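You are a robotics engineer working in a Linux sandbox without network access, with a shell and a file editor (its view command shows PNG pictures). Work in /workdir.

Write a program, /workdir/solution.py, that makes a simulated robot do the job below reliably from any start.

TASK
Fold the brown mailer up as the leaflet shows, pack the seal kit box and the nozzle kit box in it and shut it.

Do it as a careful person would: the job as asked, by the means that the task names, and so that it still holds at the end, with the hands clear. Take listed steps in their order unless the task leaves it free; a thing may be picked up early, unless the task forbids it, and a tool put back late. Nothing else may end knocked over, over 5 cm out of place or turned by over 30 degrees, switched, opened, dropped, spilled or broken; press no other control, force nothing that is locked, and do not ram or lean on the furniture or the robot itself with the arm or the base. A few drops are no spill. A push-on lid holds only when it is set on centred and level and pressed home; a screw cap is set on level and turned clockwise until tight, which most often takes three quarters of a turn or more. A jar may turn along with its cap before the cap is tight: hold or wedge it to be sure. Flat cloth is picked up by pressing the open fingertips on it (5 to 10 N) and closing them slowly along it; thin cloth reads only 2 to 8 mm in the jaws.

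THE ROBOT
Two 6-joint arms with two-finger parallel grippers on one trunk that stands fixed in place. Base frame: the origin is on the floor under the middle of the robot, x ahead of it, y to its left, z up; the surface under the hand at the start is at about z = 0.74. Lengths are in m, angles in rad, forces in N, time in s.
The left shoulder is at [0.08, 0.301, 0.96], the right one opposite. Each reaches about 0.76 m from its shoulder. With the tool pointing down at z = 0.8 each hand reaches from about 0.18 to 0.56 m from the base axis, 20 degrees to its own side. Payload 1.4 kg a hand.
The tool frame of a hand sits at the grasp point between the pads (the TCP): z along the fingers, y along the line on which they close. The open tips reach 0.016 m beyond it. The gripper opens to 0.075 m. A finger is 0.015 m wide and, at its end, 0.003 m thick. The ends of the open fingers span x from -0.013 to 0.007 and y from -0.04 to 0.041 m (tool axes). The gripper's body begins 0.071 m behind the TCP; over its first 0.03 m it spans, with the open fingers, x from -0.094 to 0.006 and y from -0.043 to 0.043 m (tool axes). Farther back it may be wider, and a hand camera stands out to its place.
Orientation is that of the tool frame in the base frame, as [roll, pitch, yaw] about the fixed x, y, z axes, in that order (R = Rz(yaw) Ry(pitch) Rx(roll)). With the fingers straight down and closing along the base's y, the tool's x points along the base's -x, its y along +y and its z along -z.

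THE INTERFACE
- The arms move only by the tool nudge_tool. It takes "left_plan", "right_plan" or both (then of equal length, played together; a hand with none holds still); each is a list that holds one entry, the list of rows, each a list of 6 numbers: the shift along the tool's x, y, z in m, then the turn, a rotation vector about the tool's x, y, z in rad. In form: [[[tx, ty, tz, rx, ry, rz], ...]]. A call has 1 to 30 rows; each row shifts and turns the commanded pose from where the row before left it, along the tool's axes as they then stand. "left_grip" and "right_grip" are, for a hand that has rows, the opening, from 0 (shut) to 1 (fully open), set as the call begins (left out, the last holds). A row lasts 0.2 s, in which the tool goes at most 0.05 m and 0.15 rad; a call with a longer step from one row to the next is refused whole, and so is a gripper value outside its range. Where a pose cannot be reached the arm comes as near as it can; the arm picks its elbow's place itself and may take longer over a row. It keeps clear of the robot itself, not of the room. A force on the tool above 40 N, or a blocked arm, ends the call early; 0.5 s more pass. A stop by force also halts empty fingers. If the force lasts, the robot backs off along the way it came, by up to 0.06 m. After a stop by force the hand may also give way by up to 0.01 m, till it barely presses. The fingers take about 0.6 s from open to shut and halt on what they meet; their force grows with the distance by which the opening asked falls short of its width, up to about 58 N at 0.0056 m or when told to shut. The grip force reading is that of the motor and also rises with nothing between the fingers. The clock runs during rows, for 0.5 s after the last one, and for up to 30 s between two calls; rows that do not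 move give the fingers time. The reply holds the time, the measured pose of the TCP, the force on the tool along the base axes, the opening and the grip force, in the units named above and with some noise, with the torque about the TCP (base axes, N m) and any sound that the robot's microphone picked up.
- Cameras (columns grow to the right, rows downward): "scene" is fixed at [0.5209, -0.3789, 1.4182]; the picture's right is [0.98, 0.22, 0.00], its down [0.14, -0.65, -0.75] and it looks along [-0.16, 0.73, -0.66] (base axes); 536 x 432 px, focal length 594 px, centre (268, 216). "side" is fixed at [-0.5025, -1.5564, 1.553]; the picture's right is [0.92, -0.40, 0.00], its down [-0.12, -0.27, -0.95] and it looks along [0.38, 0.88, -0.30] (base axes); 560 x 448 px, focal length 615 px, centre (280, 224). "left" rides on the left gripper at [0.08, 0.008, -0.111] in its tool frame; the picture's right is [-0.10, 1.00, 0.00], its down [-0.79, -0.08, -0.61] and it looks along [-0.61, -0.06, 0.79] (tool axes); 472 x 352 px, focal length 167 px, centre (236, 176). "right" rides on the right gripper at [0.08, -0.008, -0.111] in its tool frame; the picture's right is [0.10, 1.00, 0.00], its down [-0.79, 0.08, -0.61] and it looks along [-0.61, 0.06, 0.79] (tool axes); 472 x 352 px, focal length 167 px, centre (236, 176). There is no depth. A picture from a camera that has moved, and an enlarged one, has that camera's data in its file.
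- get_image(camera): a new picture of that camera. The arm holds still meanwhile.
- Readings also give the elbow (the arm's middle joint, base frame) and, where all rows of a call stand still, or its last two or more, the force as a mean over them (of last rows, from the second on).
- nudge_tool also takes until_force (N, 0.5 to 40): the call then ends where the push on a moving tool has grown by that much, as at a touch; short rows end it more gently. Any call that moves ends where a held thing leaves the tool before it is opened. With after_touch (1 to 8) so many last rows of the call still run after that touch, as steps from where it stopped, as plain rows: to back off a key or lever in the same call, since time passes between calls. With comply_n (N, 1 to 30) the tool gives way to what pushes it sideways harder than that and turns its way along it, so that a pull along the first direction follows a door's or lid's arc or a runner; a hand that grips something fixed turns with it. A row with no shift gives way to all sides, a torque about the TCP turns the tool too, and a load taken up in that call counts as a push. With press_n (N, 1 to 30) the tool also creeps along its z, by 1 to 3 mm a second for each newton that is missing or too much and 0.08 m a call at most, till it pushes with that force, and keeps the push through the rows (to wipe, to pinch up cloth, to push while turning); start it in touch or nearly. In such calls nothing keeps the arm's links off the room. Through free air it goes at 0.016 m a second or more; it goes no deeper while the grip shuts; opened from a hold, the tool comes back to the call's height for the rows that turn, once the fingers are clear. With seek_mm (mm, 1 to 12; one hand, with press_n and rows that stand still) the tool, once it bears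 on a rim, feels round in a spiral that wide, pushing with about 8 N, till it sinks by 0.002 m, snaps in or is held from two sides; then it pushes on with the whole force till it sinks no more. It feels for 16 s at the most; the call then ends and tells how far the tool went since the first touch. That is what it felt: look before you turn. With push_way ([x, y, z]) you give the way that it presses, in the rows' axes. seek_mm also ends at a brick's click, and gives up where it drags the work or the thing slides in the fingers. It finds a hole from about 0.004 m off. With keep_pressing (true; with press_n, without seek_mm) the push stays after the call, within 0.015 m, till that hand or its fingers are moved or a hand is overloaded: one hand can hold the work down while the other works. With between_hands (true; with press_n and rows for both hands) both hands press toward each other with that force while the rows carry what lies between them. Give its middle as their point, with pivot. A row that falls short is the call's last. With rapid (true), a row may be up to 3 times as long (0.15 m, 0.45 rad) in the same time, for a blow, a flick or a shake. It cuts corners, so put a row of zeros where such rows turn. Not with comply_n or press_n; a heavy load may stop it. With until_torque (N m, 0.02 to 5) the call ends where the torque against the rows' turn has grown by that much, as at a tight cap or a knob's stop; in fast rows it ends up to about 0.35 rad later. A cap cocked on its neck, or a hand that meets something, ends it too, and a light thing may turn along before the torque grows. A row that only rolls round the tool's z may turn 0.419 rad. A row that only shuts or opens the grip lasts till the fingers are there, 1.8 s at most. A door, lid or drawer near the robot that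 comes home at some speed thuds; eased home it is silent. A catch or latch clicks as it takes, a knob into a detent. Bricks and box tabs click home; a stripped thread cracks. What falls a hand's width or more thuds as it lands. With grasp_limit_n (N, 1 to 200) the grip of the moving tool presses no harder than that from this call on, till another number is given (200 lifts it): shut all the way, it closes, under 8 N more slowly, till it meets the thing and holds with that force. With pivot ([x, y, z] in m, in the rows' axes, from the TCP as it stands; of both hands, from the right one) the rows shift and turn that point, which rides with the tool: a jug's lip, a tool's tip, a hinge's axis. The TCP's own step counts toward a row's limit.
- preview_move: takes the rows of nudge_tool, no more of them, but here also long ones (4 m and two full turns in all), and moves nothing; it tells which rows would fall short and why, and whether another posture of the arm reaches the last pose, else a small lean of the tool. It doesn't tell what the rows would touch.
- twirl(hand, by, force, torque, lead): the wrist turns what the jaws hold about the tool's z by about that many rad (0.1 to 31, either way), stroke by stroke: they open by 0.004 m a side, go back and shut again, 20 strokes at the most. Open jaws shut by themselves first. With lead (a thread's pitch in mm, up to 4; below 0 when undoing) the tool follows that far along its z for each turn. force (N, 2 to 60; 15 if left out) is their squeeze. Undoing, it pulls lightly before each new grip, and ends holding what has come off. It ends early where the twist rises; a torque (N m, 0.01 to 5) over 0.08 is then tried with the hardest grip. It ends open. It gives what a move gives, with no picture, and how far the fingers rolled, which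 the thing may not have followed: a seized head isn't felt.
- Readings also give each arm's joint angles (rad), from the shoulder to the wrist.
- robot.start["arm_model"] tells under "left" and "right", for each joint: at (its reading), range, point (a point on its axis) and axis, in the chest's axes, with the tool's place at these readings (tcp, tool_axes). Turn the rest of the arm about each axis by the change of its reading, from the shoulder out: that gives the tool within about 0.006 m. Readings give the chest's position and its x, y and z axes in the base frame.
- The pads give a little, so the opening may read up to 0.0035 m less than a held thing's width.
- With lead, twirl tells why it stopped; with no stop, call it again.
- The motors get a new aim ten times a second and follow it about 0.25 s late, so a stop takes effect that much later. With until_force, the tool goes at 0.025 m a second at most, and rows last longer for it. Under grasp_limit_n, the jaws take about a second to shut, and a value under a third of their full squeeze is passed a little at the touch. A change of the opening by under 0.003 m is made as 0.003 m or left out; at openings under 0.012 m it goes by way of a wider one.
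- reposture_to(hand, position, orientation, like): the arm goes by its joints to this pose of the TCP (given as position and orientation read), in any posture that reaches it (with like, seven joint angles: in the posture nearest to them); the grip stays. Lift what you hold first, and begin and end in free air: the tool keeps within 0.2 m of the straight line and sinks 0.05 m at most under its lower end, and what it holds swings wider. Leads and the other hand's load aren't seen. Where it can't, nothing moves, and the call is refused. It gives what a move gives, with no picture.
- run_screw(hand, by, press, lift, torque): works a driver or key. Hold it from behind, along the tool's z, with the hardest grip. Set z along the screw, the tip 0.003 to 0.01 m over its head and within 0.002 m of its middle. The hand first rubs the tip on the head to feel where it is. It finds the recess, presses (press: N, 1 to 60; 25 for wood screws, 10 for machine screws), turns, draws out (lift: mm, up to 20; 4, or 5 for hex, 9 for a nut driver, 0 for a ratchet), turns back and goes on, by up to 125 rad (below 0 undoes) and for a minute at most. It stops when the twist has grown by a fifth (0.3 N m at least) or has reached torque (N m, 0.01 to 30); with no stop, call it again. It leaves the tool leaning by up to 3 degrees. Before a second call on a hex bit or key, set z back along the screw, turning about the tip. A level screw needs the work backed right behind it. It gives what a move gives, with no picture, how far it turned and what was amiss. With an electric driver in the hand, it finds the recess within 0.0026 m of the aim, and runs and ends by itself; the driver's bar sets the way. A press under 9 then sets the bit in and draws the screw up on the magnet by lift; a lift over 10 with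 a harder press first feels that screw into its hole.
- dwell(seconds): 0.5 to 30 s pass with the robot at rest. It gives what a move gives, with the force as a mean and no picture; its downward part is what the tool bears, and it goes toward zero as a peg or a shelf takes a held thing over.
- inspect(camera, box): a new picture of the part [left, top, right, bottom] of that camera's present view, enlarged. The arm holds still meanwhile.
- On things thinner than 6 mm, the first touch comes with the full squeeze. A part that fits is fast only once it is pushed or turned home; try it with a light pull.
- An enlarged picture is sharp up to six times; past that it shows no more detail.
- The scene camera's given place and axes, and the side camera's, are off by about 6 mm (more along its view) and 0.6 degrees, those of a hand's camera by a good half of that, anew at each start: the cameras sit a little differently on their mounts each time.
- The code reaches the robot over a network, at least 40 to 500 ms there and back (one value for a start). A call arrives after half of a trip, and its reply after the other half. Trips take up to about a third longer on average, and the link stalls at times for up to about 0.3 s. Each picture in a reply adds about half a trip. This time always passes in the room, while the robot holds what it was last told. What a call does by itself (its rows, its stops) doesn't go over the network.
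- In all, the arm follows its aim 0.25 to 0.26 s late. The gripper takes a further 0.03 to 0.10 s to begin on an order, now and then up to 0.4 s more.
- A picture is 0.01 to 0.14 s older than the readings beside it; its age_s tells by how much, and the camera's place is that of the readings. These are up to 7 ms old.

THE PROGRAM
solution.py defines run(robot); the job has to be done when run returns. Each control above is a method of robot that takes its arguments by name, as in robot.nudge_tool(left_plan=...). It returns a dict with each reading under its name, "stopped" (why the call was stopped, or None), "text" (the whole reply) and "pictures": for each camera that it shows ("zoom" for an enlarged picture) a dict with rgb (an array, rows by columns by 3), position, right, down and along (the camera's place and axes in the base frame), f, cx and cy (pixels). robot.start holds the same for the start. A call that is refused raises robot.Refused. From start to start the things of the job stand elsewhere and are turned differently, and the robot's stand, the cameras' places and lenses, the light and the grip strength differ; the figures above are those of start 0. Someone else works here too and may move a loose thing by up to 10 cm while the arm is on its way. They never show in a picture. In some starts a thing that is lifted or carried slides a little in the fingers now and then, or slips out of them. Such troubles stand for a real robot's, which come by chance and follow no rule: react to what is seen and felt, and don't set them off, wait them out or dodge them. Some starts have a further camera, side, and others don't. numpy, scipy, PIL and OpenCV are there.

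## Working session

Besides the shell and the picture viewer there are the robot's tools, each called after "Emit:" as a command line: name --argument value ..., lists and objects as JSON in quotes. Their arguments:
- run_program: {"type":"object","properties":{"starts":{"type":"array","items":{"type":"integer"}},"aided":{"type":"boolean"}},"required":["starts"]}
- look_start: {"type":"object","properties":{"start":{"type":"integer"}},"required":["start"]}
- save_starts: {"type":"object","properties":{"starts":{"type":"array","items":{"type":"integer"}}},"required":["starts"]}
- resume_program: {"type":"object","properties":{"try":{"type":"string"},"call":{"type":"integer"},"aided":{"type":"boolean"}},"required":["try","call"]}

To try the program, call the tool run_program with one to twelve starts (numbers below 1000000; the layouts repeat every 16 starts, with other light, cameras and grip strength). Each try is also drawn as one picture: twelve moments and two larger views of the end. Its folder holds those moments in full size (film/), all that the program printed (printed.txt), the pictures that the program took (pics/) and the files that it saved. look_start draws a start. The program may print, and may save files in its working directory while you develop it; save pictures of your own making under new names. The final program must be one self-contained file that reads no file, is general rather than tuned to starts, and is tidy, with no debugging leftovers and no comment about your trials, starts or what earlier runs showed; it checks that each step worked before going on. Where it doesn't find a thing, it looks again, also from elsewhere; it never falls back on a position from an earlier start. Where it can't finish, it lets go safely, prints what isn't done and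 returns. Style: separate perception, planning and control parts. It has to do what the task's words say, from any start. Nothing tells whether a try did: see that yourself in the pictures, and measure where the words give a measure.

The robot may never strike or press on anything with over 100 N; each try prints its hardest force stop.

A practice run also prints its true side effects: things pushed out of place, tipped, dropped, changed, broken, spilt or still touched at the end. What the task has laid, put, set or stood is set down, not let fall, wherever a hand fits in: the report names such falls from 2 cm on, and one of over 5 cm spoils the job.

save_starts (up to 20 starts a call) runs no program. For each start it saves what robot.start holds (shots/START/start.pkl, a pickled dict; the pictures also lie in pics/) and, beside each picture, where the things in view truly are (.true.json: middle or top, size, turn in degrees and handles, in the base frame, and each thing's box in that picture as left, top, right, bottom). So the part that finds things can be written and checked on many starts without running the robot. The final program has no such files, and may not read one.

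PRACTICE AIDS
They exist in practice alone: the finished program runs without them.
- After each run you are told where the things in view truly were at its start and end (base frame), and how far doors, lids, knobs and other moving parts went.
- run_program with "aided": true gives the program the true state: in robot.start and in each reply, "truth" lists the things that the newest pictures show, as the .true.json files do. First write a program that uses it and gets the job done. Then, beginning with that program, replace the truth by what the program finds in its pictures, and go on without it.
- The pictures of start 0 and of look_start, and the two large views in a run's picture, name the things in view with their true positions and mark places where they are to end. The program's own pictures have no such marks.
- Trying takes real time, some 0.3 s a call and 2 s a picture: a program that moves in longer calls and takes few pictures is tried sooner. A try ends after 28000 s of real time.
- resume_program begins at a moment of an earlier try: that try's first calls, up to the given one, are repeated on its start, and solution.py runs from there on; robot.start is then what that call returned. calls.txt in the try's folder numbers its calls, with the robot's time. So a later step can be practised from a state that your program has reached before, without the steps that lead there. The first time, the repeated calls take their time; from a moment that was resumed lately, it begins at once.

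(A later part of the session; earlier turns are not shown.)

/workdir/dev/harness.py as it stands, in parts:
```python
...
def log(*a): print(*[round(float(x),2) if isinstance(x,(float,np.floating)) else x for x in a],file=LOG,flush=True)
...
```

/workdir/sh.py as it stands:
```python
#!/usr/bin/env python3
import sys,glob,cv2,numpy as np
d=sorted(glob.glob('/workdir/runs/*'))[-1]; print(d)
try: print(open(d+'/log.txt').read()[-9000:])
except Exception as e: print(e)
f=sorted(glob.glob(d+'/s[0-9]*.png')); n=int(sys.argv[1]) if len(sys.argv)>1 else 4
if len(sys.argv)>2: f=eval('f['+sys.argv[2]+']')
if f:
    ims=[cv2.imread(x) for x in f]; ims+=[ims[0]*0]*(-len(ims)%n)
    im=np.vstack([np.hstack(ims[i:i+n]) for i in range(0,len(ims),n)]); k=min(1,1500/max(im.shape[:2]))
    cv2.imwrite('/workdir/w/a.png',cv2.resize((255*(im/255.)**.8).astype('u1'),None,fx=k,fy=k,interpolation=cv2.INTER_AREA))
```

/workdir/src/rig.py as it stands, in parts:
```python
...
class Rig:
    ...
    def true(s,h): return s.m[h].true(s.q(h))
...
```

```bash
cd /workdir && cat > lg.sh <<'E'
#!/bin/bash
d=$(ls -d /workdir/runs/* | tail -1); echo $d; grep -v "options" $d/log.txt | sed -E 's/ (L|R) \[[^]]*\] err\[[^]]*\] F\[[^]]*\] w[0-9.]*//g' | awk '/^\[/{printf "%s",$0; next}{print}' | sed -E 's/ +/ /g' | cut -c1-${1:-170}
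E
chmod +x lg.sh; ./lg.sh; ./sh.py 5 '-15:' > /dev/null
```

```text
/workdir/runs/051_start9
sweep front right [ 60. -104.] 0.0 z [-0.3 0.4 -0.9] x [0.7 0.7 0.1] [0.1] hold [-135. 3.2 4. ] [0.9 0.5 0.2] [0.1]
[103] ready[104] over dM=[-0.1 0.1 0. ] tilt=0 lt=1 lfe=-6 rfe=-6 lbe=-1 front=140 rbe=-1 back=81
[108] held dM=[-0.2 0.4 0.3] tilt=0 lt=1 rfe=-25 lfe=-25 lbe=-1 front=147 rbe=-1 back=81
[113] released dM=[-0. -0. 0.] tilt=0 lt=1 rfe=-12 lfe=-12 lbe=-1 front=88 rbe=-1 back=81
SAVED front call 118 mailer [ 378.8 -29.5 -139.4]
sweep back right [ 60. 104.] 0.2 z [-0.6 -0.6 -0.5] x [ 0.8 -0.4 -0.4] [0.8] hold [-134.3 -29.9 5.1] [ 1. -0. 0.3] [0.4]
[127] ready[128] over dM=[ 0. -0.6 -0.2] tilt=0 rbe=-7 lt=1 lfe=-12 lbe=-7 back=140 rfe=-12
[132] held dM=[-0. -0.7 -0.3] tilt=0 rbe=-24 lt=1 lfe=-12 lbe=-24 back=147 rfe=-12
[137] released dM=[ 0. -0. -0.] tilt=0 lt=1 lfe=-12 rbe=-11 back=87 lid=4 lbe=-11
SAVED back call 142 mailer [ 378.5 -29. -139.7]
lead left {'x': -28.0, 'flip': -1.0, 'pitch': 0.0} [0.1]
[155] led dM=[ 3.9 3.3 -1.1] tilt=0 front=87 lfe=-12 lid=4 back=85 lbe=-11 rfe=-12 lt=1
SAVED carried call 159 mailer [403.2 -19. -93.1]
sweep left back ear left [-122. 70.] 0.2 z [ 0.6 0.2 -0.8] x [ 0.5 -0.9 0.1] [1.5] hold [64. -6. 5.2] [ 0.8 0.5 -0.3] [0.8]
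[167] ready[169] held dM=[0. 0. 0.] tilt=0 lbe=150 rfe=-12 back=70 rbe=-11 front=87 lfe=-12 lid=4 lt=1
[174] released dM=[ 0. -0. 0.] tilt=0 lbe=89 lt=1 rfe=-12 lfe=-12 rbe=-11 front=87 back=70
sweep right back ear right [122. 63.] 0.4 z [-0.8 0. -0.6] x [ 0.2 -1. -0.2] [0.6] hold [-64. -21. 5.2] [ 0.8 -0.5 0.3] [0.6]
[188] ready[190] held dM=[0. 0.1 0.1] tilt=0 rbe=157 lfe=-12 back=68 lbe=89 front=87 lid=4 rfe=-12
[195] released dM=[ 0. -0. -0.] tilt=0 rbe=94 lfe=-12 lbe=89 rfe=-12 front=87 back=69
sweep right front ear right [122. -63.] 0.0 z [-0.3 0. -0.9] x [-0.8 -0.5 0.3] [0.2] hold [-65. -16.8 4. ] [-0.9 -0.5 -0.2] [0.5]
[209] ready[211] held dM=[-0. 0.1 -0. ] tilt=0 rfe=156 lfe=-12 lbe=89 front=82 rbe=94 back=69
[216] released dM=[-0. 0. -0.] tilt=0 rfe=93 lfe=-12 lbe=89 rbe=94 front=82 back=69
sweep left front ear left [-122. -63.] 0.0 z [ 0.5 0.2 -0.9] x [ 0.5 -0.9 0. ] [0.1] hold [49.1 10. 4. ] [ 1. -0. -0.2] [0.4]
[230] ready[233] held dM=[-0. 0. -0.] tilt=0 lfe=156 rbe=94 rfe=93 front=81 back=69 lbe=89 lid=4
[238] released dM=[-0. 0. -0.] tilt=0 lfe=93 rbe=94 rfe=93 lbe=89 back=69 front=80
SAVED ears call 247 mailer [403.5 -19.2 -92.9]
lead left {'x': -28.0, 'flip': -1.0, 'pitch': 0.0} [0.1]
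[253] part 0 dM=[-38.3 1.1 0.2] tilt=55 front=80 lfe=93 lo=53 rfe=93 lt=2 lbe=89 back=69 rbe=94 lid=4
[255] part 1 dM=[-2.4 1.7 -0.5] tilt=0 front=81 lfe=93 rfe=93 lo=24 lbe=89 back=69 lt=1 rbe=94 lid=4
[258] led dM=[-2.3 1.9 -0.5] tilt=0 front=81 lfe=93 rfe=93 lbe=89 lo=24 back=69 lt=1 lid=4 rbe=94
lead right {'x': -28.0, 'flip': 1.0, 'pitch': 0.0} [0.1]
[270] part 0 dM=[43.3 1.6 0.2] tilt=55 front=81 lfe=93 lo=24 lbe=89 rfe=92 back=70 lt=1 ro=55 rbe=93 lid=4 rt=1
[272] part 1 dM=[ 3.6 2.1 -0.1] tilt=0 front=81 lfe=93 lo=24 lbe=89 rfe=92 back=70 lt=1 rbe=93 lid=4 ro=25
[275] led dM=[ 3.6 2.1 -0.1] tilt=0 front=81 lfe=93 rfe=92 lbe=89 lo=24 back=70 lt=1 lid=4 rbe=93 ro=24
SAVED rocked call 279 mailer [407.3 -20.6 -93.5]
stand back left left {'x': -112.0, 'flip': -1.0, 'pitch': -45.0} [1.1]
[285] on dM=[ 1.5 -0.2 -0.2] tilt=0 lbe=88 lo=24 lfe=93 lt=1 back=70 lid=4 front=81 rbe=93 rfe=92
[287] upright dM=[1.4 0.1 0.1] tilt=0 lbe=90 lfe=93 lo=24 lt=1 back=92 lid=4 front=81 rbe=93 rfe=92
[291] up dM=[2. 1.6 0.4] tilt=0 lbe=89 lfe=93 lo=24 lt=1 lid=4 back=82 front=81 rbe=93 rfe=92
SAVED stood call 297 mailer [408.9 -22.8 -93.2]
wrap left left {'y': 0.0, 'flip': -1.0, 'pitch': -40.0} [1.3] hold [ 28. -32.2 4.8] [-0. -1. -0.2] [-0.3 0.2 -0.9] [1.6]
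[305] [24. 0.] dM=[-0.2 -0.1 0. ] tilt=0 front=81 rfe=92 lt=1 rbe=93 ro=24 lo=24 back=82 rt=1 lfe=93 lbe=89 lid=4
[311] [92. 0.] dM=[-0.3 -0.1 0. ] tilt=0 li=4 front=81 rfe=92 lt=5 lo=87 rbe=93 lfe=93 ro=24 lbe=89 back=82 rt=1
[315] [90 55] dM=[-0.3 0. -0. ] tilt=0 lt=37 li=13 front=81 lo=91 rfe=92 lfe=97 lbe=98 rbe=93 ro=24 back=82 lid=4
[319] [ 90 105] dM=[ 0.1 0.4 -0.3] tilt=0 lt=79 li=13 lo=92 lfe=103 front=81 lbe=105 rfe=92 rbe=93 ro=24 back=82 lid=4
[322] [ 90 135] dM=[ 0.1 0.5 -0.4] tilt=0 lt=79 li=53 lo=91 lbe=96 lfe=97 front=81 rfe=92 rbe=93 ro=24 back=82 lid=4
[324] [ 90 150] dM=[ 0.2 0.6 -0.3] tilt=0 li=71 lo=91 lt=79 lbe=96 lfe=96 front=81 rfe=92 rbe=93 ro=24 back=82 rt=1
[326] [ 90 165] dM=[ 0.2 0.6 -0.3] tilt=0 li=85 lo=89 lt=77 lbe=89 lfe=89 front=81 rfe=92 rbe=93 ro=24 back=82 rt=1
[328] [ 90 180] dM=[ 0.2 0.6 -0.3] tilt=0 li=109 lo=90 lt=70 lbe=90 lfe=90 front=81 rfe=92 rbe=93 ro=24 back=82 rt=1
[330] pinched dM=[ 0.2 0.6 -0.3] tilt=0 li=112 lo=90 lt=68 lbe=90 lfe=90 front=81 rfe=92 rbe=93 ro=24 back=82 rt=1
[332] open dM=[ 0.2 0.6 -0.3] tilt=0 li=96 lo=89 lt=65 lfe=89 lbe=89 front=81 rfe=92 rbe=93 ro=24 back=82 rt=1
[342] side dM=[ 4.5 -2.1 2.1] tilt=0 rt=1 rfe=92 ro=24 lt=44 li=61 rbe=93
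SAVED left call 344 mailer [409.3 -22.8 -93.3]
took 408.64
```

View /workdir/w/a.png

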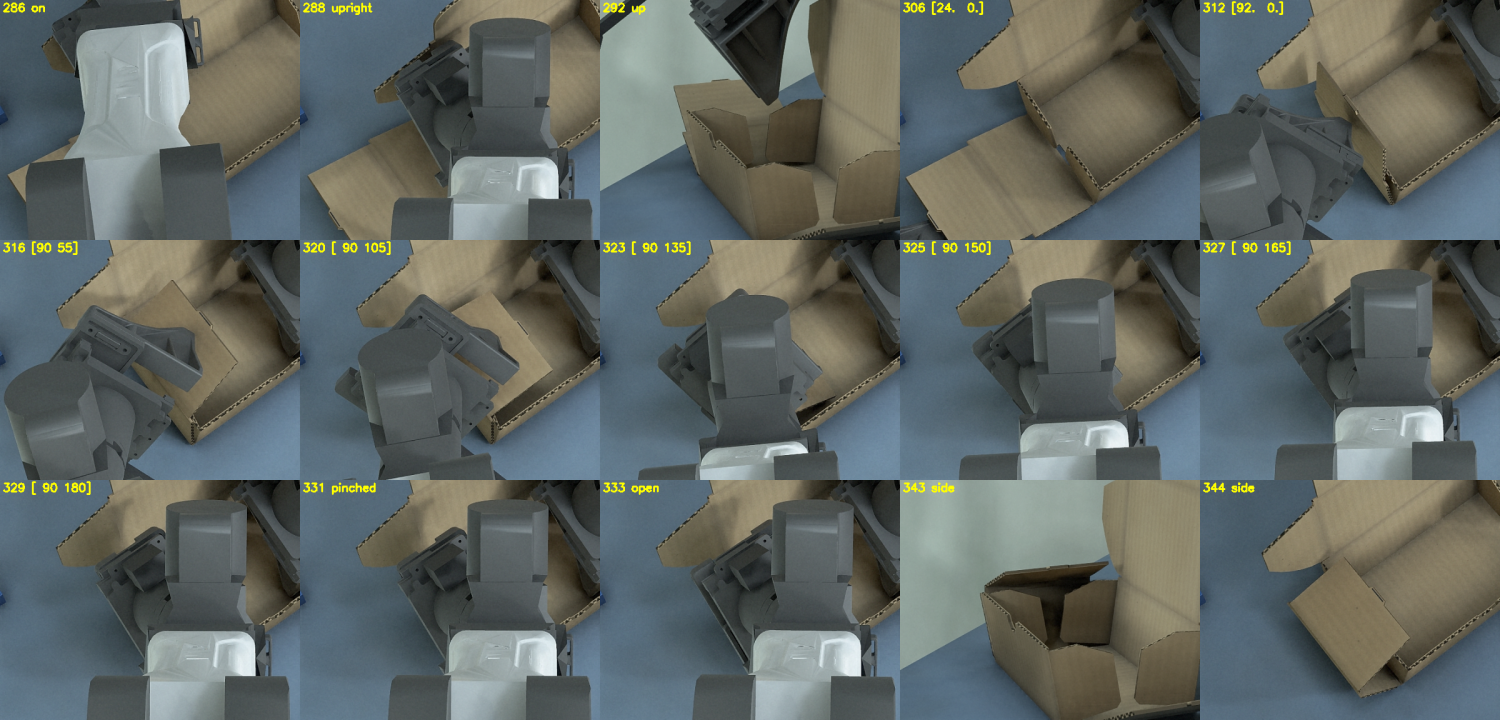

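```bash
cd /workdir && python3 - <<'E'
import json,glob
for f in sorted(glob.glob('shots/9/pics/*scene*.true.json'))[:1]:
    for t in json.load(open(f)) if isinstance(json.load(open(f)),list) else json.load(open(f))['things']:
        if 'right' in t['name'] or t['name'] in('brown mailer','brown mailer inside','brown mailer front wall'): print({k:v for k,v in t.items() if k not in('box',)})
E
```

```text
{'name': 'brown mailer', 'centre': [0.389, -0.088, 0.741], 'size': [0.176, 0.103, 0.003], 'yaw': -99.0, 'tilt': 0, 'foot_top_z': [0.74, 0.743]}
{'name': 'brown mailer inside', 'top': [0.393, -0.089, 0.743], 'size': [0.132, 0.076], 'yaw': -99.0}
{'name': 'brown mailer right wall top', 'centre': [0.365, -0.241, 0.741], 'moves': 'turns', 'axis': [-0.99, 0.16, 0.0], 'pivot': [0.366, -0.238, 0.741], 'now': -0.0, 'shut_open': [90.0, 0.0]}
{'name': 'brown mailer right inner wall', 'centre': [0.36, -0.275, 0.741], 'handles': [[0.356, -0.298, 0.741]], 'moves': 'turns', 'axis': [-0.99, 0.16, 0.0], 'pivot': [0.365, -0.244, 0.741], 'now': -0.0, 'shut_open': [90.0, 0.0]}
{'name': 'brown mailer right front ear', 'centre': [0.292, -0.182, 0.741], 'handles': [[0.293, -0.199, 0.741]], 'moves': 'turns', 'axis': [-0.99, 0.16, 0.0], 'pivot': [0.293, -0.159, 0.741], 'now': -0.0, 'shut_open': [90.0, 0.0]}
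{'name': 'brown mailer right outer wall', 'centre': [0.371, -0.207, 0.741], 'moves': 'turns', 'axis': [-0.99, 0.16, 0.0], 'pivot': [0.376, -0.175, 0.741], 'now': -0.0, 'shut_open': [90.0, 0.0]}
{'name': 'brown mailer right back ear', 'centre': [0.453, -0.207, 0.741], 'handles': [[0.447, -0.223, 0.741]], 'moves': 'turns', 'axis': [-0.99, 0.16, 0.0], 'pivot': [0.459, -0.185, 0.741], 'now': 0.0, 'shut_open': [90.0, 0.0]}
{'name': 'brown mailer front wall', 'centre': [0.308, -0.075, 0.741], 'moves': 'turns', 'axis': [0.16, 0.99, 0.0], 'pivot': [0.338, -0.08, 0.741], 'now': 0.0, 'shut_open': [90.0, 0.0]}
{'name': 'brown mailer right lid wing', 'centre': [0.536, -0.213, 0.741], 'handles': [[0.542, -0.237, 0.741]], 'moves': 'turns', 'axis': [-0.99, 0.16, 0.0], 'pivot': [0.538, -0.19, 0.741], 'now': 0.0, 'shut_open': [90.0, 0.0]}
```

```bash
cd /workdir && wc -l p/*.py dev/*.py && ls runs | tail -5
```

```text
   175 p/a_base.py
   128 p/b_arm.py
    89 p/c_mailer.py
    39 p/d_calib.py
   248 p/f_plan.py
   289 p/g_strokes.py
   139 p/h_control.py
   192 p/j_job.py
    31 dev/d1.py
    12 dev/dbg.py
     7 dev/e1.py
     3 dev/e2.py
     8 dev/e3.py
     9 dev/e4.py
     4 dev/e5.py
    16 dev/e6.py
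     6 dev/e7.py
    13 dev/e8.py
    13 dev/e9.py
   102 dev/harness.py
  1523 total
047_start9
048_start9
049_start9
050_start9
051_start9
```

```bash
cd /workdir && cat p/a_base.py p/c_mailer.py p/h_control.py
```

```text
"""Fold the brown mailer, pack the two kit boxes in it and shut it.

Parts: geometry (arms, mailer), perception, planning, control, and the job itself.
Lengths are in mm and angles in degrees, except for joint angles (rad) and at the robot's interface.
A pose is a 4x4 matrix. A hand's pose has the tool's axes and sits midway between the fingertips.
"""
import itertools
import re
from dataclasses import dataclass, field, replace
from functools import cached_property, lru_cache

import cv2
import numpy as np
from scipy import ndimage
from scipy.optimize import least_squares
from scipy.spatial import ConvexHull, cKDTree
from scipy.spatial.transform import Rotation

HANDS = ("left", "right")
OTHER = {"left": "right", "right": "left"}
X, Y, Z = np.eye(3)
TABLE_Z = 740.0


class Trouble(Exception):
    """A step of the job cannot be done or did not work."""


# ======================================================================================
# Geometry: poses and solids. These functions take stacks of poses as well as single ones.
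# ======================================================================================

def vec(*values):
    return np.array(values, float)


def unit(v):
    return v / np.linalg.norm(v, axis=-1, keepdims=True)


def sin(degrees):
    return np.sin(np.radians(degrees))


def cos(degrees):
    return np.cos(np.radians(degrees))


def wrap(degrees, period=360):
    return (degrees + period / 2) % period - period / 2


def heading(degrees):
    return np.stack([cos(degrees), sin(degrees), np.zeros_like(degrees)], -1)


SKEW = np.cross(np.eye(3)[:, None], np.eye(3)).transpose(0, 2, 1).reshape(3, 9)


def rotation(axis, rad):
    """The pose of a turn about a unit axis through the origin."""
    k = (axis @ SKEW).reshape(np.shape(axis)[:-1] + (3, 3))
    rad = np.asarray(rad, float)[..., None, None]
    return pose(axes=np.eye(3) + np.sin(rad) * k + (1 - np.cos(rad)) * (k @ k))


def turn(axis, degrees):
    return rotation(axis, np.radians(degrees))


def from_rotvec(v):
    return pose(axes=cv2.Rodrigues(np.asarray(v, float))[0])


def to_rotvec(p):
    return Rotation.from_matrix(p[..., :3, :3]).as_rotvec()


def pose(point=(0, 0, 0), axes=np.eye(3)):
    result = np.zeros(np.broadcast_shapes(np.shape(point)[:-1], axes.shape[:-2]) + (4, 4))
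    result[..., :3, :3], result[..., :3, 3], result[..., 3, 3] = axes[..., :3, :3], point, 1
    return result


def place_of(p):
    return p[..., :3, 3]


def inverse(p):
    return pose(axes=p.swapaxes(-1, -2)) @ pose(-place_of(p))


def apply(p, points):
    points = np.asarray(points)
    return points @ p[..., :3, :3].swapaxes(-1, -2) + (place_of(p) if points.ndim == 1 else p[..., None, :3, 3])


def on_table(x, y, yaw):
    return pose(np.stack([x, y, np.full(np.shape(x), TABLE_Z)], -1), turn(Z, yaw))


def yaw_of(p):
    return np.degrees(np.arctan2(p[..., 1, 0], p[..., 0, 0]))


def blend(a, b, t):
    return pose(place_of(a + t * (b - a)), a @ from_rotvec(t * to_rotvec(inverse(a) @ b)))


def apart(a, b):
    """Distance and angle between two poses."""
    cosine = ((a * b)[..., :3, :3].sum((-1, -2)) - 1) / 2
    return np.linalg.norm(place_of(a - b), axis=-1), np.degrees(np.arccos(np.clip(cosine, -1, 1)))


def grid(*ranges):
    """Every combination of the given values, one array for each range."""
    return [values.ravel() for values in np.meshgrid(*(np.asarray(r, float) for r in ranges), indexing="ij")]


def along_edges(corners, step, closed=True):
    """Points on a polygon's edges, at most `step` apart."""
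    corners = np.asarray(corners, float)
    ends = np.roll(corners, -1, 0) if closed else corners[1:]
    return np.vstack([np.linspace(a, b, int(np.linalg.norm(b - a) / step) + 1, endpoint=False)
                      for a, b in zip(corners, ends)])


def block(low, high):
    return np.array(list(itertools.product(*zip(low, high))), float)


def rod(start, end, radius):
    start, end = vec(*start), vec(*end)
    way = unit(end - start)
    ring = apply(turn(way, np.arange(22.5, 360, 45)), unit(np.cross(way, X if abs(way[0]) < .8 else Y))) * radius * 1.05
    return np.vstack([start + ring, end + ring])


class Solid:
    """A union of convex pieces, with points on its edges and a table of distances around it."""

    def __init__(self, pieces, step, cell, reach):
        self.hulls, self.cell, self.reach = [ConvexHull(corners) for corners in pieces], cell, reach
        points = []
        for corners, hull in zip(pieces, self.hulls):
            points.append(corners[hull.vertices])
            for face, (simplex, neighbours) in enumerate(zip(hull.simplices, hull.neighbors)):
                for k, other in enumerate(neighbours):
                    if other > face and hull.equations[face, :3] @ hull.equations[other, :3] < .999:
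                        points.append(along_edges(corners[np.delete(simplex, k)], step, False)[1:])
        self.points = np.unique(np.vstack(points).round(1), axis=0)
        self.low = self.points.min(0) - reach - cell

    @cached_property
    def table(self):
        x, y, z = np.ix_(*(np.arange(a, b + self.reach + 2 * self.cell, self.cell, dtype=np.float32)
                           for a, b in zip(self.low, self.points.max(0))))
        table = np.float32(self.reach)
        for hull in self.hulls:
            piece = np.float32(-np.inf)
            for a, b, c, d in np.unique(hull.equations.round(4), axis=0).astype(np.float32):
                piece = np.maximum(piece, a * x + b * y + (c * z + d))
            table = np.minimum(table, piece)
        return table

    def distance(self, places, points):
        """Least signed distance of the points from the solid at each of its places, `reach` at the most."""
        if not len(points):
            return np.full(places.shape[:-2], float(self.reach))
        to_cells = (pose(self.cell / 2 - self.low) @ inverse(places))[..., :3, :].astype(np.float32) / self.cell
        cells = (to_cells @ np.c_[points, np.ones(len(points))].T.astype(np.float32)).astype(np.int32)
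        return self.table.ravel()[np.ravel_multi_index(tuple(np.moveaxis(cells, -2, 0)), self.table.shape, "clip")].min(-1)




# ======================================================================================
# Geometry: the mailer
# Its frame lies on the table under the middle of the floor panel: x to the right, y toward the lid.
# ======================================================================================

BOARD = 3.0
HALF_DEPTH, WALL_HEIGHT = 51.5, 63.1
EAR_X, OUTER_X, TOP_X, INNER_X, INNER_END = 85.0, 88.0, 151.3, 158.0, 218.4
LID_Y, WING_X, TUCK_Y, TUCK_END = 114.6, 76.5, 214.0, 271.0
SIDES = {"left": -1, "right": 1}


@dataclass
class Panel:
    """One stiff panel: its outline on the flat blank and the crease that joins it to its parent."""
    outline: np.ndarray
    parent: str = None
    hinge: tuple = (0, 0)
    outward: tuple = (0, 1)

    def __post_init__(self):
        self.outline = np.array(self.outline, float)
        if cv2.contourArea(self.outline.astype(np.float32), True) < 0:
            self.outline = self.outline[::-1]
        self.out, self.pivot = vec(*self.outward, 0), vec(*self.hinge, BOARD / 2)
        self.axis = np.cross(self.out, Z)
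        lattice = np.stack(grid(*[np.arange(-120, 120, 6)] * 2), 1) @ turn(Z, 17)[:2, :2] + self.outline.mean(0)
        inside = [p for p in lattice if cv2.pointPolygonTest(self.outline.astype(np.float32), p, True) > 2]
        flat = np.vstack([along_edges(self.outline, 4), np.reshape(inside, (-1, 2))])
        self.points = np.c_[flat, np.full(len(flat), BOARD / 2)]

    def covers(self, points):
        """Whether these points of the flat blank lie within the panel's hull."""
        sides = ConvexHull(self.outline).equations
        return (points @ sides[:, :2].T + sides[:, 2] < 0).all(-1)

    def fold(self, angle):
        return pose(self.pivot) @ turn(self.axis, angle) @ pose(-self.pivot)


def symmetric(half):
    return half + [(-x, y) for x, y in reversed(half)]


def make_panels():
    notch = [(11, -LID_Y), (9.5, -109.1), (5.5, -105.1), (.1, -103.6)]
    panels = {
        "floor": Panel(symmetric([(OUTER_X, -HALF_DEPTH), (OUTER_X, HALF_DEPTH)])),
        "front": Panel(symmetric([(85.3, -HALF_DEPTH), (85.3, -LID_Y)] + notch), "floor", (0, -HALF_DEPTH), (0, -1)),
        "back": Panel(symmetric([(85.3, HALF_DEPTH), (85.3, LID_Y), (77.5, LID_Y)]), "floor", (0, HALF_DEPTH)),
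        "lid": Panel(symmetric([(77.5, LID_Y), (77.5, 117.6), (77.5, 208), (77.5, 214.5), (72.3, 214.5)]), "back", (0, LID_Y)),
        "tuck": Panel(symmetric([(72.3, 214.5), (72.3, 250), (70.6, 257.5), (66, 264.5), (58.8, 269.3),
                                 (51.5, TUCK_END)]), "lid", (0, TUCK_Y))}
    ear = vec((85.3, 54.7), (131.8, 54.7), (131.8, 96.5), (107, 111), (85.3, 112.3))
    wing = vec((77.5, 117.6), (84, 118.1), (92.5, 120.7), (103.7, 127.7), (113, 136), (121.8, 146.5),
               (130.6, 159.5), (130.6, 188.5), (77.5, 208))
    outer = vec((OUTER_X, -53), (TOP_X, -53), (TOP_X, -48.6), (TOP_X, 48.6), (TOP_X, 53), (OUTER_X, 53))
    top = vec((TOP_X, -48.6), (INNER_X, -48.3), (INNER_X, 48.3), (TOP_X, 48.6))
    inner = vec((INNER_X, -48.3), (INNER_END, -45.6), (INNER_END, -10.5), (221.2, -8), (221.2, 8),
                (INNER_END, 10.5), (INNER_END, 45.6), (INNER_X, 48.3))
    for side, s in SIDES.items():
        for name, outline, parent, hinge_x in [
                ("front ear", ear * (1, -1), "front", EAR_X), ("back ear", ear, "back", EAR_X),
                ("wing", wing, "lid", WING_X), ("outer", outer, "floor", OUTER_X),
                ("top", top, side + " outer", TOP_X), ("inner", inner, side + " top", INNER_X)]:
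            panels[f"{side} {name}"] = Panel(outline * (s, 1), parent, (s * hinge_x, 0), (s, 0))
    return panels


PANELS = make_panels()


def panel_poses(angles):
    """Where each panel of the flat blank has gone at these crease angles, in the mailer's frame."""
    poses = {"floor": np.eye(4)}
    for name, panel in PANELS.items():
        if panel.parent:
            angle = angles.get(name, 0)
            poses[name] = poses[panel.parent] @ panel.fold(angle) if angle else poses[panel.parent]
    return poses


def card_points(angles, names=PANELS):
    poses = panel_poses(angles)
    return np.vstack([np.zeros((0, 3))] + [apply(poses[name], PANELS[name].points) for name in names])


# ======================================================================================
# Control
# ======================================================================================

@dataclass
class Way:
    """A true pose for a hand in the base frame, and the force that its point `at` is to exert there."""
    tool: np.ndarray
    force: np.ndarray = field(default_factory=lambda: np.zeros(3))
    at: np.ndarray = field(default_factory=lambda: np.zeros(3))

    def toward(self, other, t):
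        return Way(blend(self.tool, other.tool, t), self.force + t * (other.force - self.force),
                   self.at + t * (other.at - self.at))


class Arms:
    """Moves the hands along true poses and keeps the newest readings."""
    MOST_LEAD = (95, 18)    # a command farther ahead of the hand than this counts as a blocked arm

    def __init__(self, robot):
        self.robot, self.reading = robot, robot.start
        self.models = {hand: ArmModel(hand, inverse(self.read(hand)) @ picture_pose(robot.start["pictures"][hand]))
                       for hand in HANDS}
        self.aim = {hand: self.read(hand) for hand in HANDS}
        self.last = {hand: Way(self.tool(hand)) for hand in HANDS}

    def call(self, name, **arguments):
        try:
            reply = getattr(self.robot, name)(**arguments)
        except self.robot.Refused as reason:
            raise Trouble(f"{name} was refused: {reason}") from None
        if "left_position" in reply:
            self.reading = reply
        return reply

    def read(self, hand):
        axes = Rotation.from_euler("xyz", self.reading[hand + "_orientation"]).as_matrix()
        return pose(np.multiply(self.reading[hand + "_position"], 1000), axes) @ pose(TCP_TO_TIP * Z)

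    def joints(self, hand):
        return solve(hand, self.read(hand))

    def tool(self, hand):
        return self.models[hand].tool(self.joints(hand))

    def opening(self, hand):
        return self.reading[hand + "_gripper_width"] * 1000

    def points(self, hand):
        """Points on the hand where it is, and on the arm both there and where it is told to go."""
        here, told = (arm_points(arm_parts(hand, solve(hand, tool), self.opening(hand))) for tool in (self.tool(hand), self.aim[hand]))
        return here[0], np.vstack([here[1], told[1]])

    def wait(self, seconds):
        self.call("dwell", seconds=seconds)

    def move(self, ways, step=8, swing=7, rest=0, openings=None, **options):
        """Leads each hand through its list of ways, by `step` mm and `swing` degrees a row at the most."""
        rows = {hand: [] for hand in ways}
        for number in range(max(map(len, ways.values()))):
            goals = {hand: path[min(number, len(path) - 1)] for hand, path in ways.items()}
            count = 1 + int(max(max(*np.divide(apart(self.last[hand].tool, goal.tool), (step, swing)),
                                    np.linalg.norm(goal.force - self.last[hand].force) / 5) for hand, goal in goals.items()))
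            for hand, goal in goals.items():
                rows[hand] += [self.last[hand].toward(goal, (k + 1) / count) for k in range(count)]
                self.last[hand] = goal
        rows = {hand: path + path[-1:] * rest for hand, path in rows.items()}
        grips = {hand + "_grip": float(np.clip(width / FULL_OPENING, 0, 1)) for hand, width in (openings or {}).items()}
        done, total, stops = 0, max(map(len, rows.values())), 0
        while done < total:
            plans = {hand + "_plan": [[self.row(hand, way) for way in path[done:done + 30]]] for hand, path in rows.items()}
            reply = self.call("nudge_tool", **plans, **(grips if done == 0 else {}), **options)
            for hand in HANDS:
                if reply["stopped"] or f"{hand} hand out of reach" in reply["text"]:
                    self.aim[hand] = self.read(hand)
            short = max(map(float, re.findall(r"short by ([0-9.]+) m", reply["text"])), default=0)
            if not reply["stopped"] and short > .012:
                self.last = {hand: Way(self.tool(hand)) for hand in HANDS}
                raise Trouble("an arm could not follow its way")
            if not reply["stopped"]:
                done += 30
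            elif "left the tool" in reply["stopped"] and stops < 3:
                done, total, stops = done + int(re.search(r"row (\d+)", reply["stopped"])[1]) - 1, total + 1, stops + 1
                rows = {hand: (rows.get(hand, []) + [self.last[hand]] * total)[:total] for hand in HANDS}
            else:
                self.last = {hand: Way(self.tool(hand)) for hand in HANDS}
                raise Trouble(f"a move ended early: {reply['stopped']}")

    def row(self, hand, way):
        """The next row of a plan: the step of the commanded TCP toward this way."""
        to_tcp = pose(-TCP_TO_TIP * Z)
        q = self.models[hand].command(way.tool)
        lead = give(hand, q, way.force, way.at)
        lead /= max(1, *np.divide(apart(forward(hand, q), forward(hand, q + lead)), self.MOST_LEAD))
        goal = forward(hand, np.clip(q + lead, JOINT_LOW + (.02, .02, .3, .02, .02, .02), JOINT_HIGH - .02))
        change = inverse(self.aim[hand] @ to_tcp) @ goal @ to_tcp
        shift, swing = place_of(change), to_rotvec(change)
        shift, swing = shift * 49 / max(np.linalg.norm(shift), 49), swing * .149 / max(np.linalg.norm(swing), .149)
        self.aim[hand] = self.aim[hand] @ to_tcp @ pose(shift, from_rotvec(swing)) @ inverse(to_tcp)
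        return [*(shift / 1000).tolist(), *swing.tolist()]

    def grip(self, hand, opening, force=200, rest=3):
        self.move({hand: [self.last[hand]]}, rest=rest, openings={hand: opening}, grasp_limit_n=force)

    def travel(self, hand, goal, opening, scene, load=None):
        """Takes a hand through free air to a pose. Its opening changes on the way, unless it carries a load."""
        def router(width):
            return Router(hand, width, scene, self.points(OTHER[hand]), load)

        def withdraw(width):
            corners = router(width).way_out(solve(hand, self.last[hand].tool))
            if len(corners) > 1:
                self.move({hand: [Way(forward(hand, q)) for q in corners[1:]]}, step=12)

        withdraw(self.opening(hand))
        if not load and abs(opening - self.opening(hand)) > 3:
            withdraw(max(opening, self.opening(hand)))
            self.grip(hand, opening, rest=2)
        through, arrive = router(opening).route(solve(hand, self.last[hand].tool), solve(hand, goal))
        self.move({hand: thin_out(list(through), 25, 7)}, step=25)
        if len(arrive) > 1:
            self.move({hand: [Way(tool) for tool in arrive[1:]]}, step=10)


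def thin_out(tools, step, swing):
    """Ways through just as many of the poses as keep them within a row of each other."""
    kept = [tools[0]]
    for before, tool in zip(tools, tools[1:]):
        if max(np.divide(apart(kept[-1], tool), (step, swing))) >= 1 and kept[-1] is not before:
            kept.append(before)
    return [Way(tool) for tool in kept + [tools[-1]]]


def picture_pose(picture):
    u, _, v = np.linalg.svd(np.c_[picture["right"], picture["down"], picture["along"]])
    return pose(np.multiply(picture["position"], 1000), u @ v)
```

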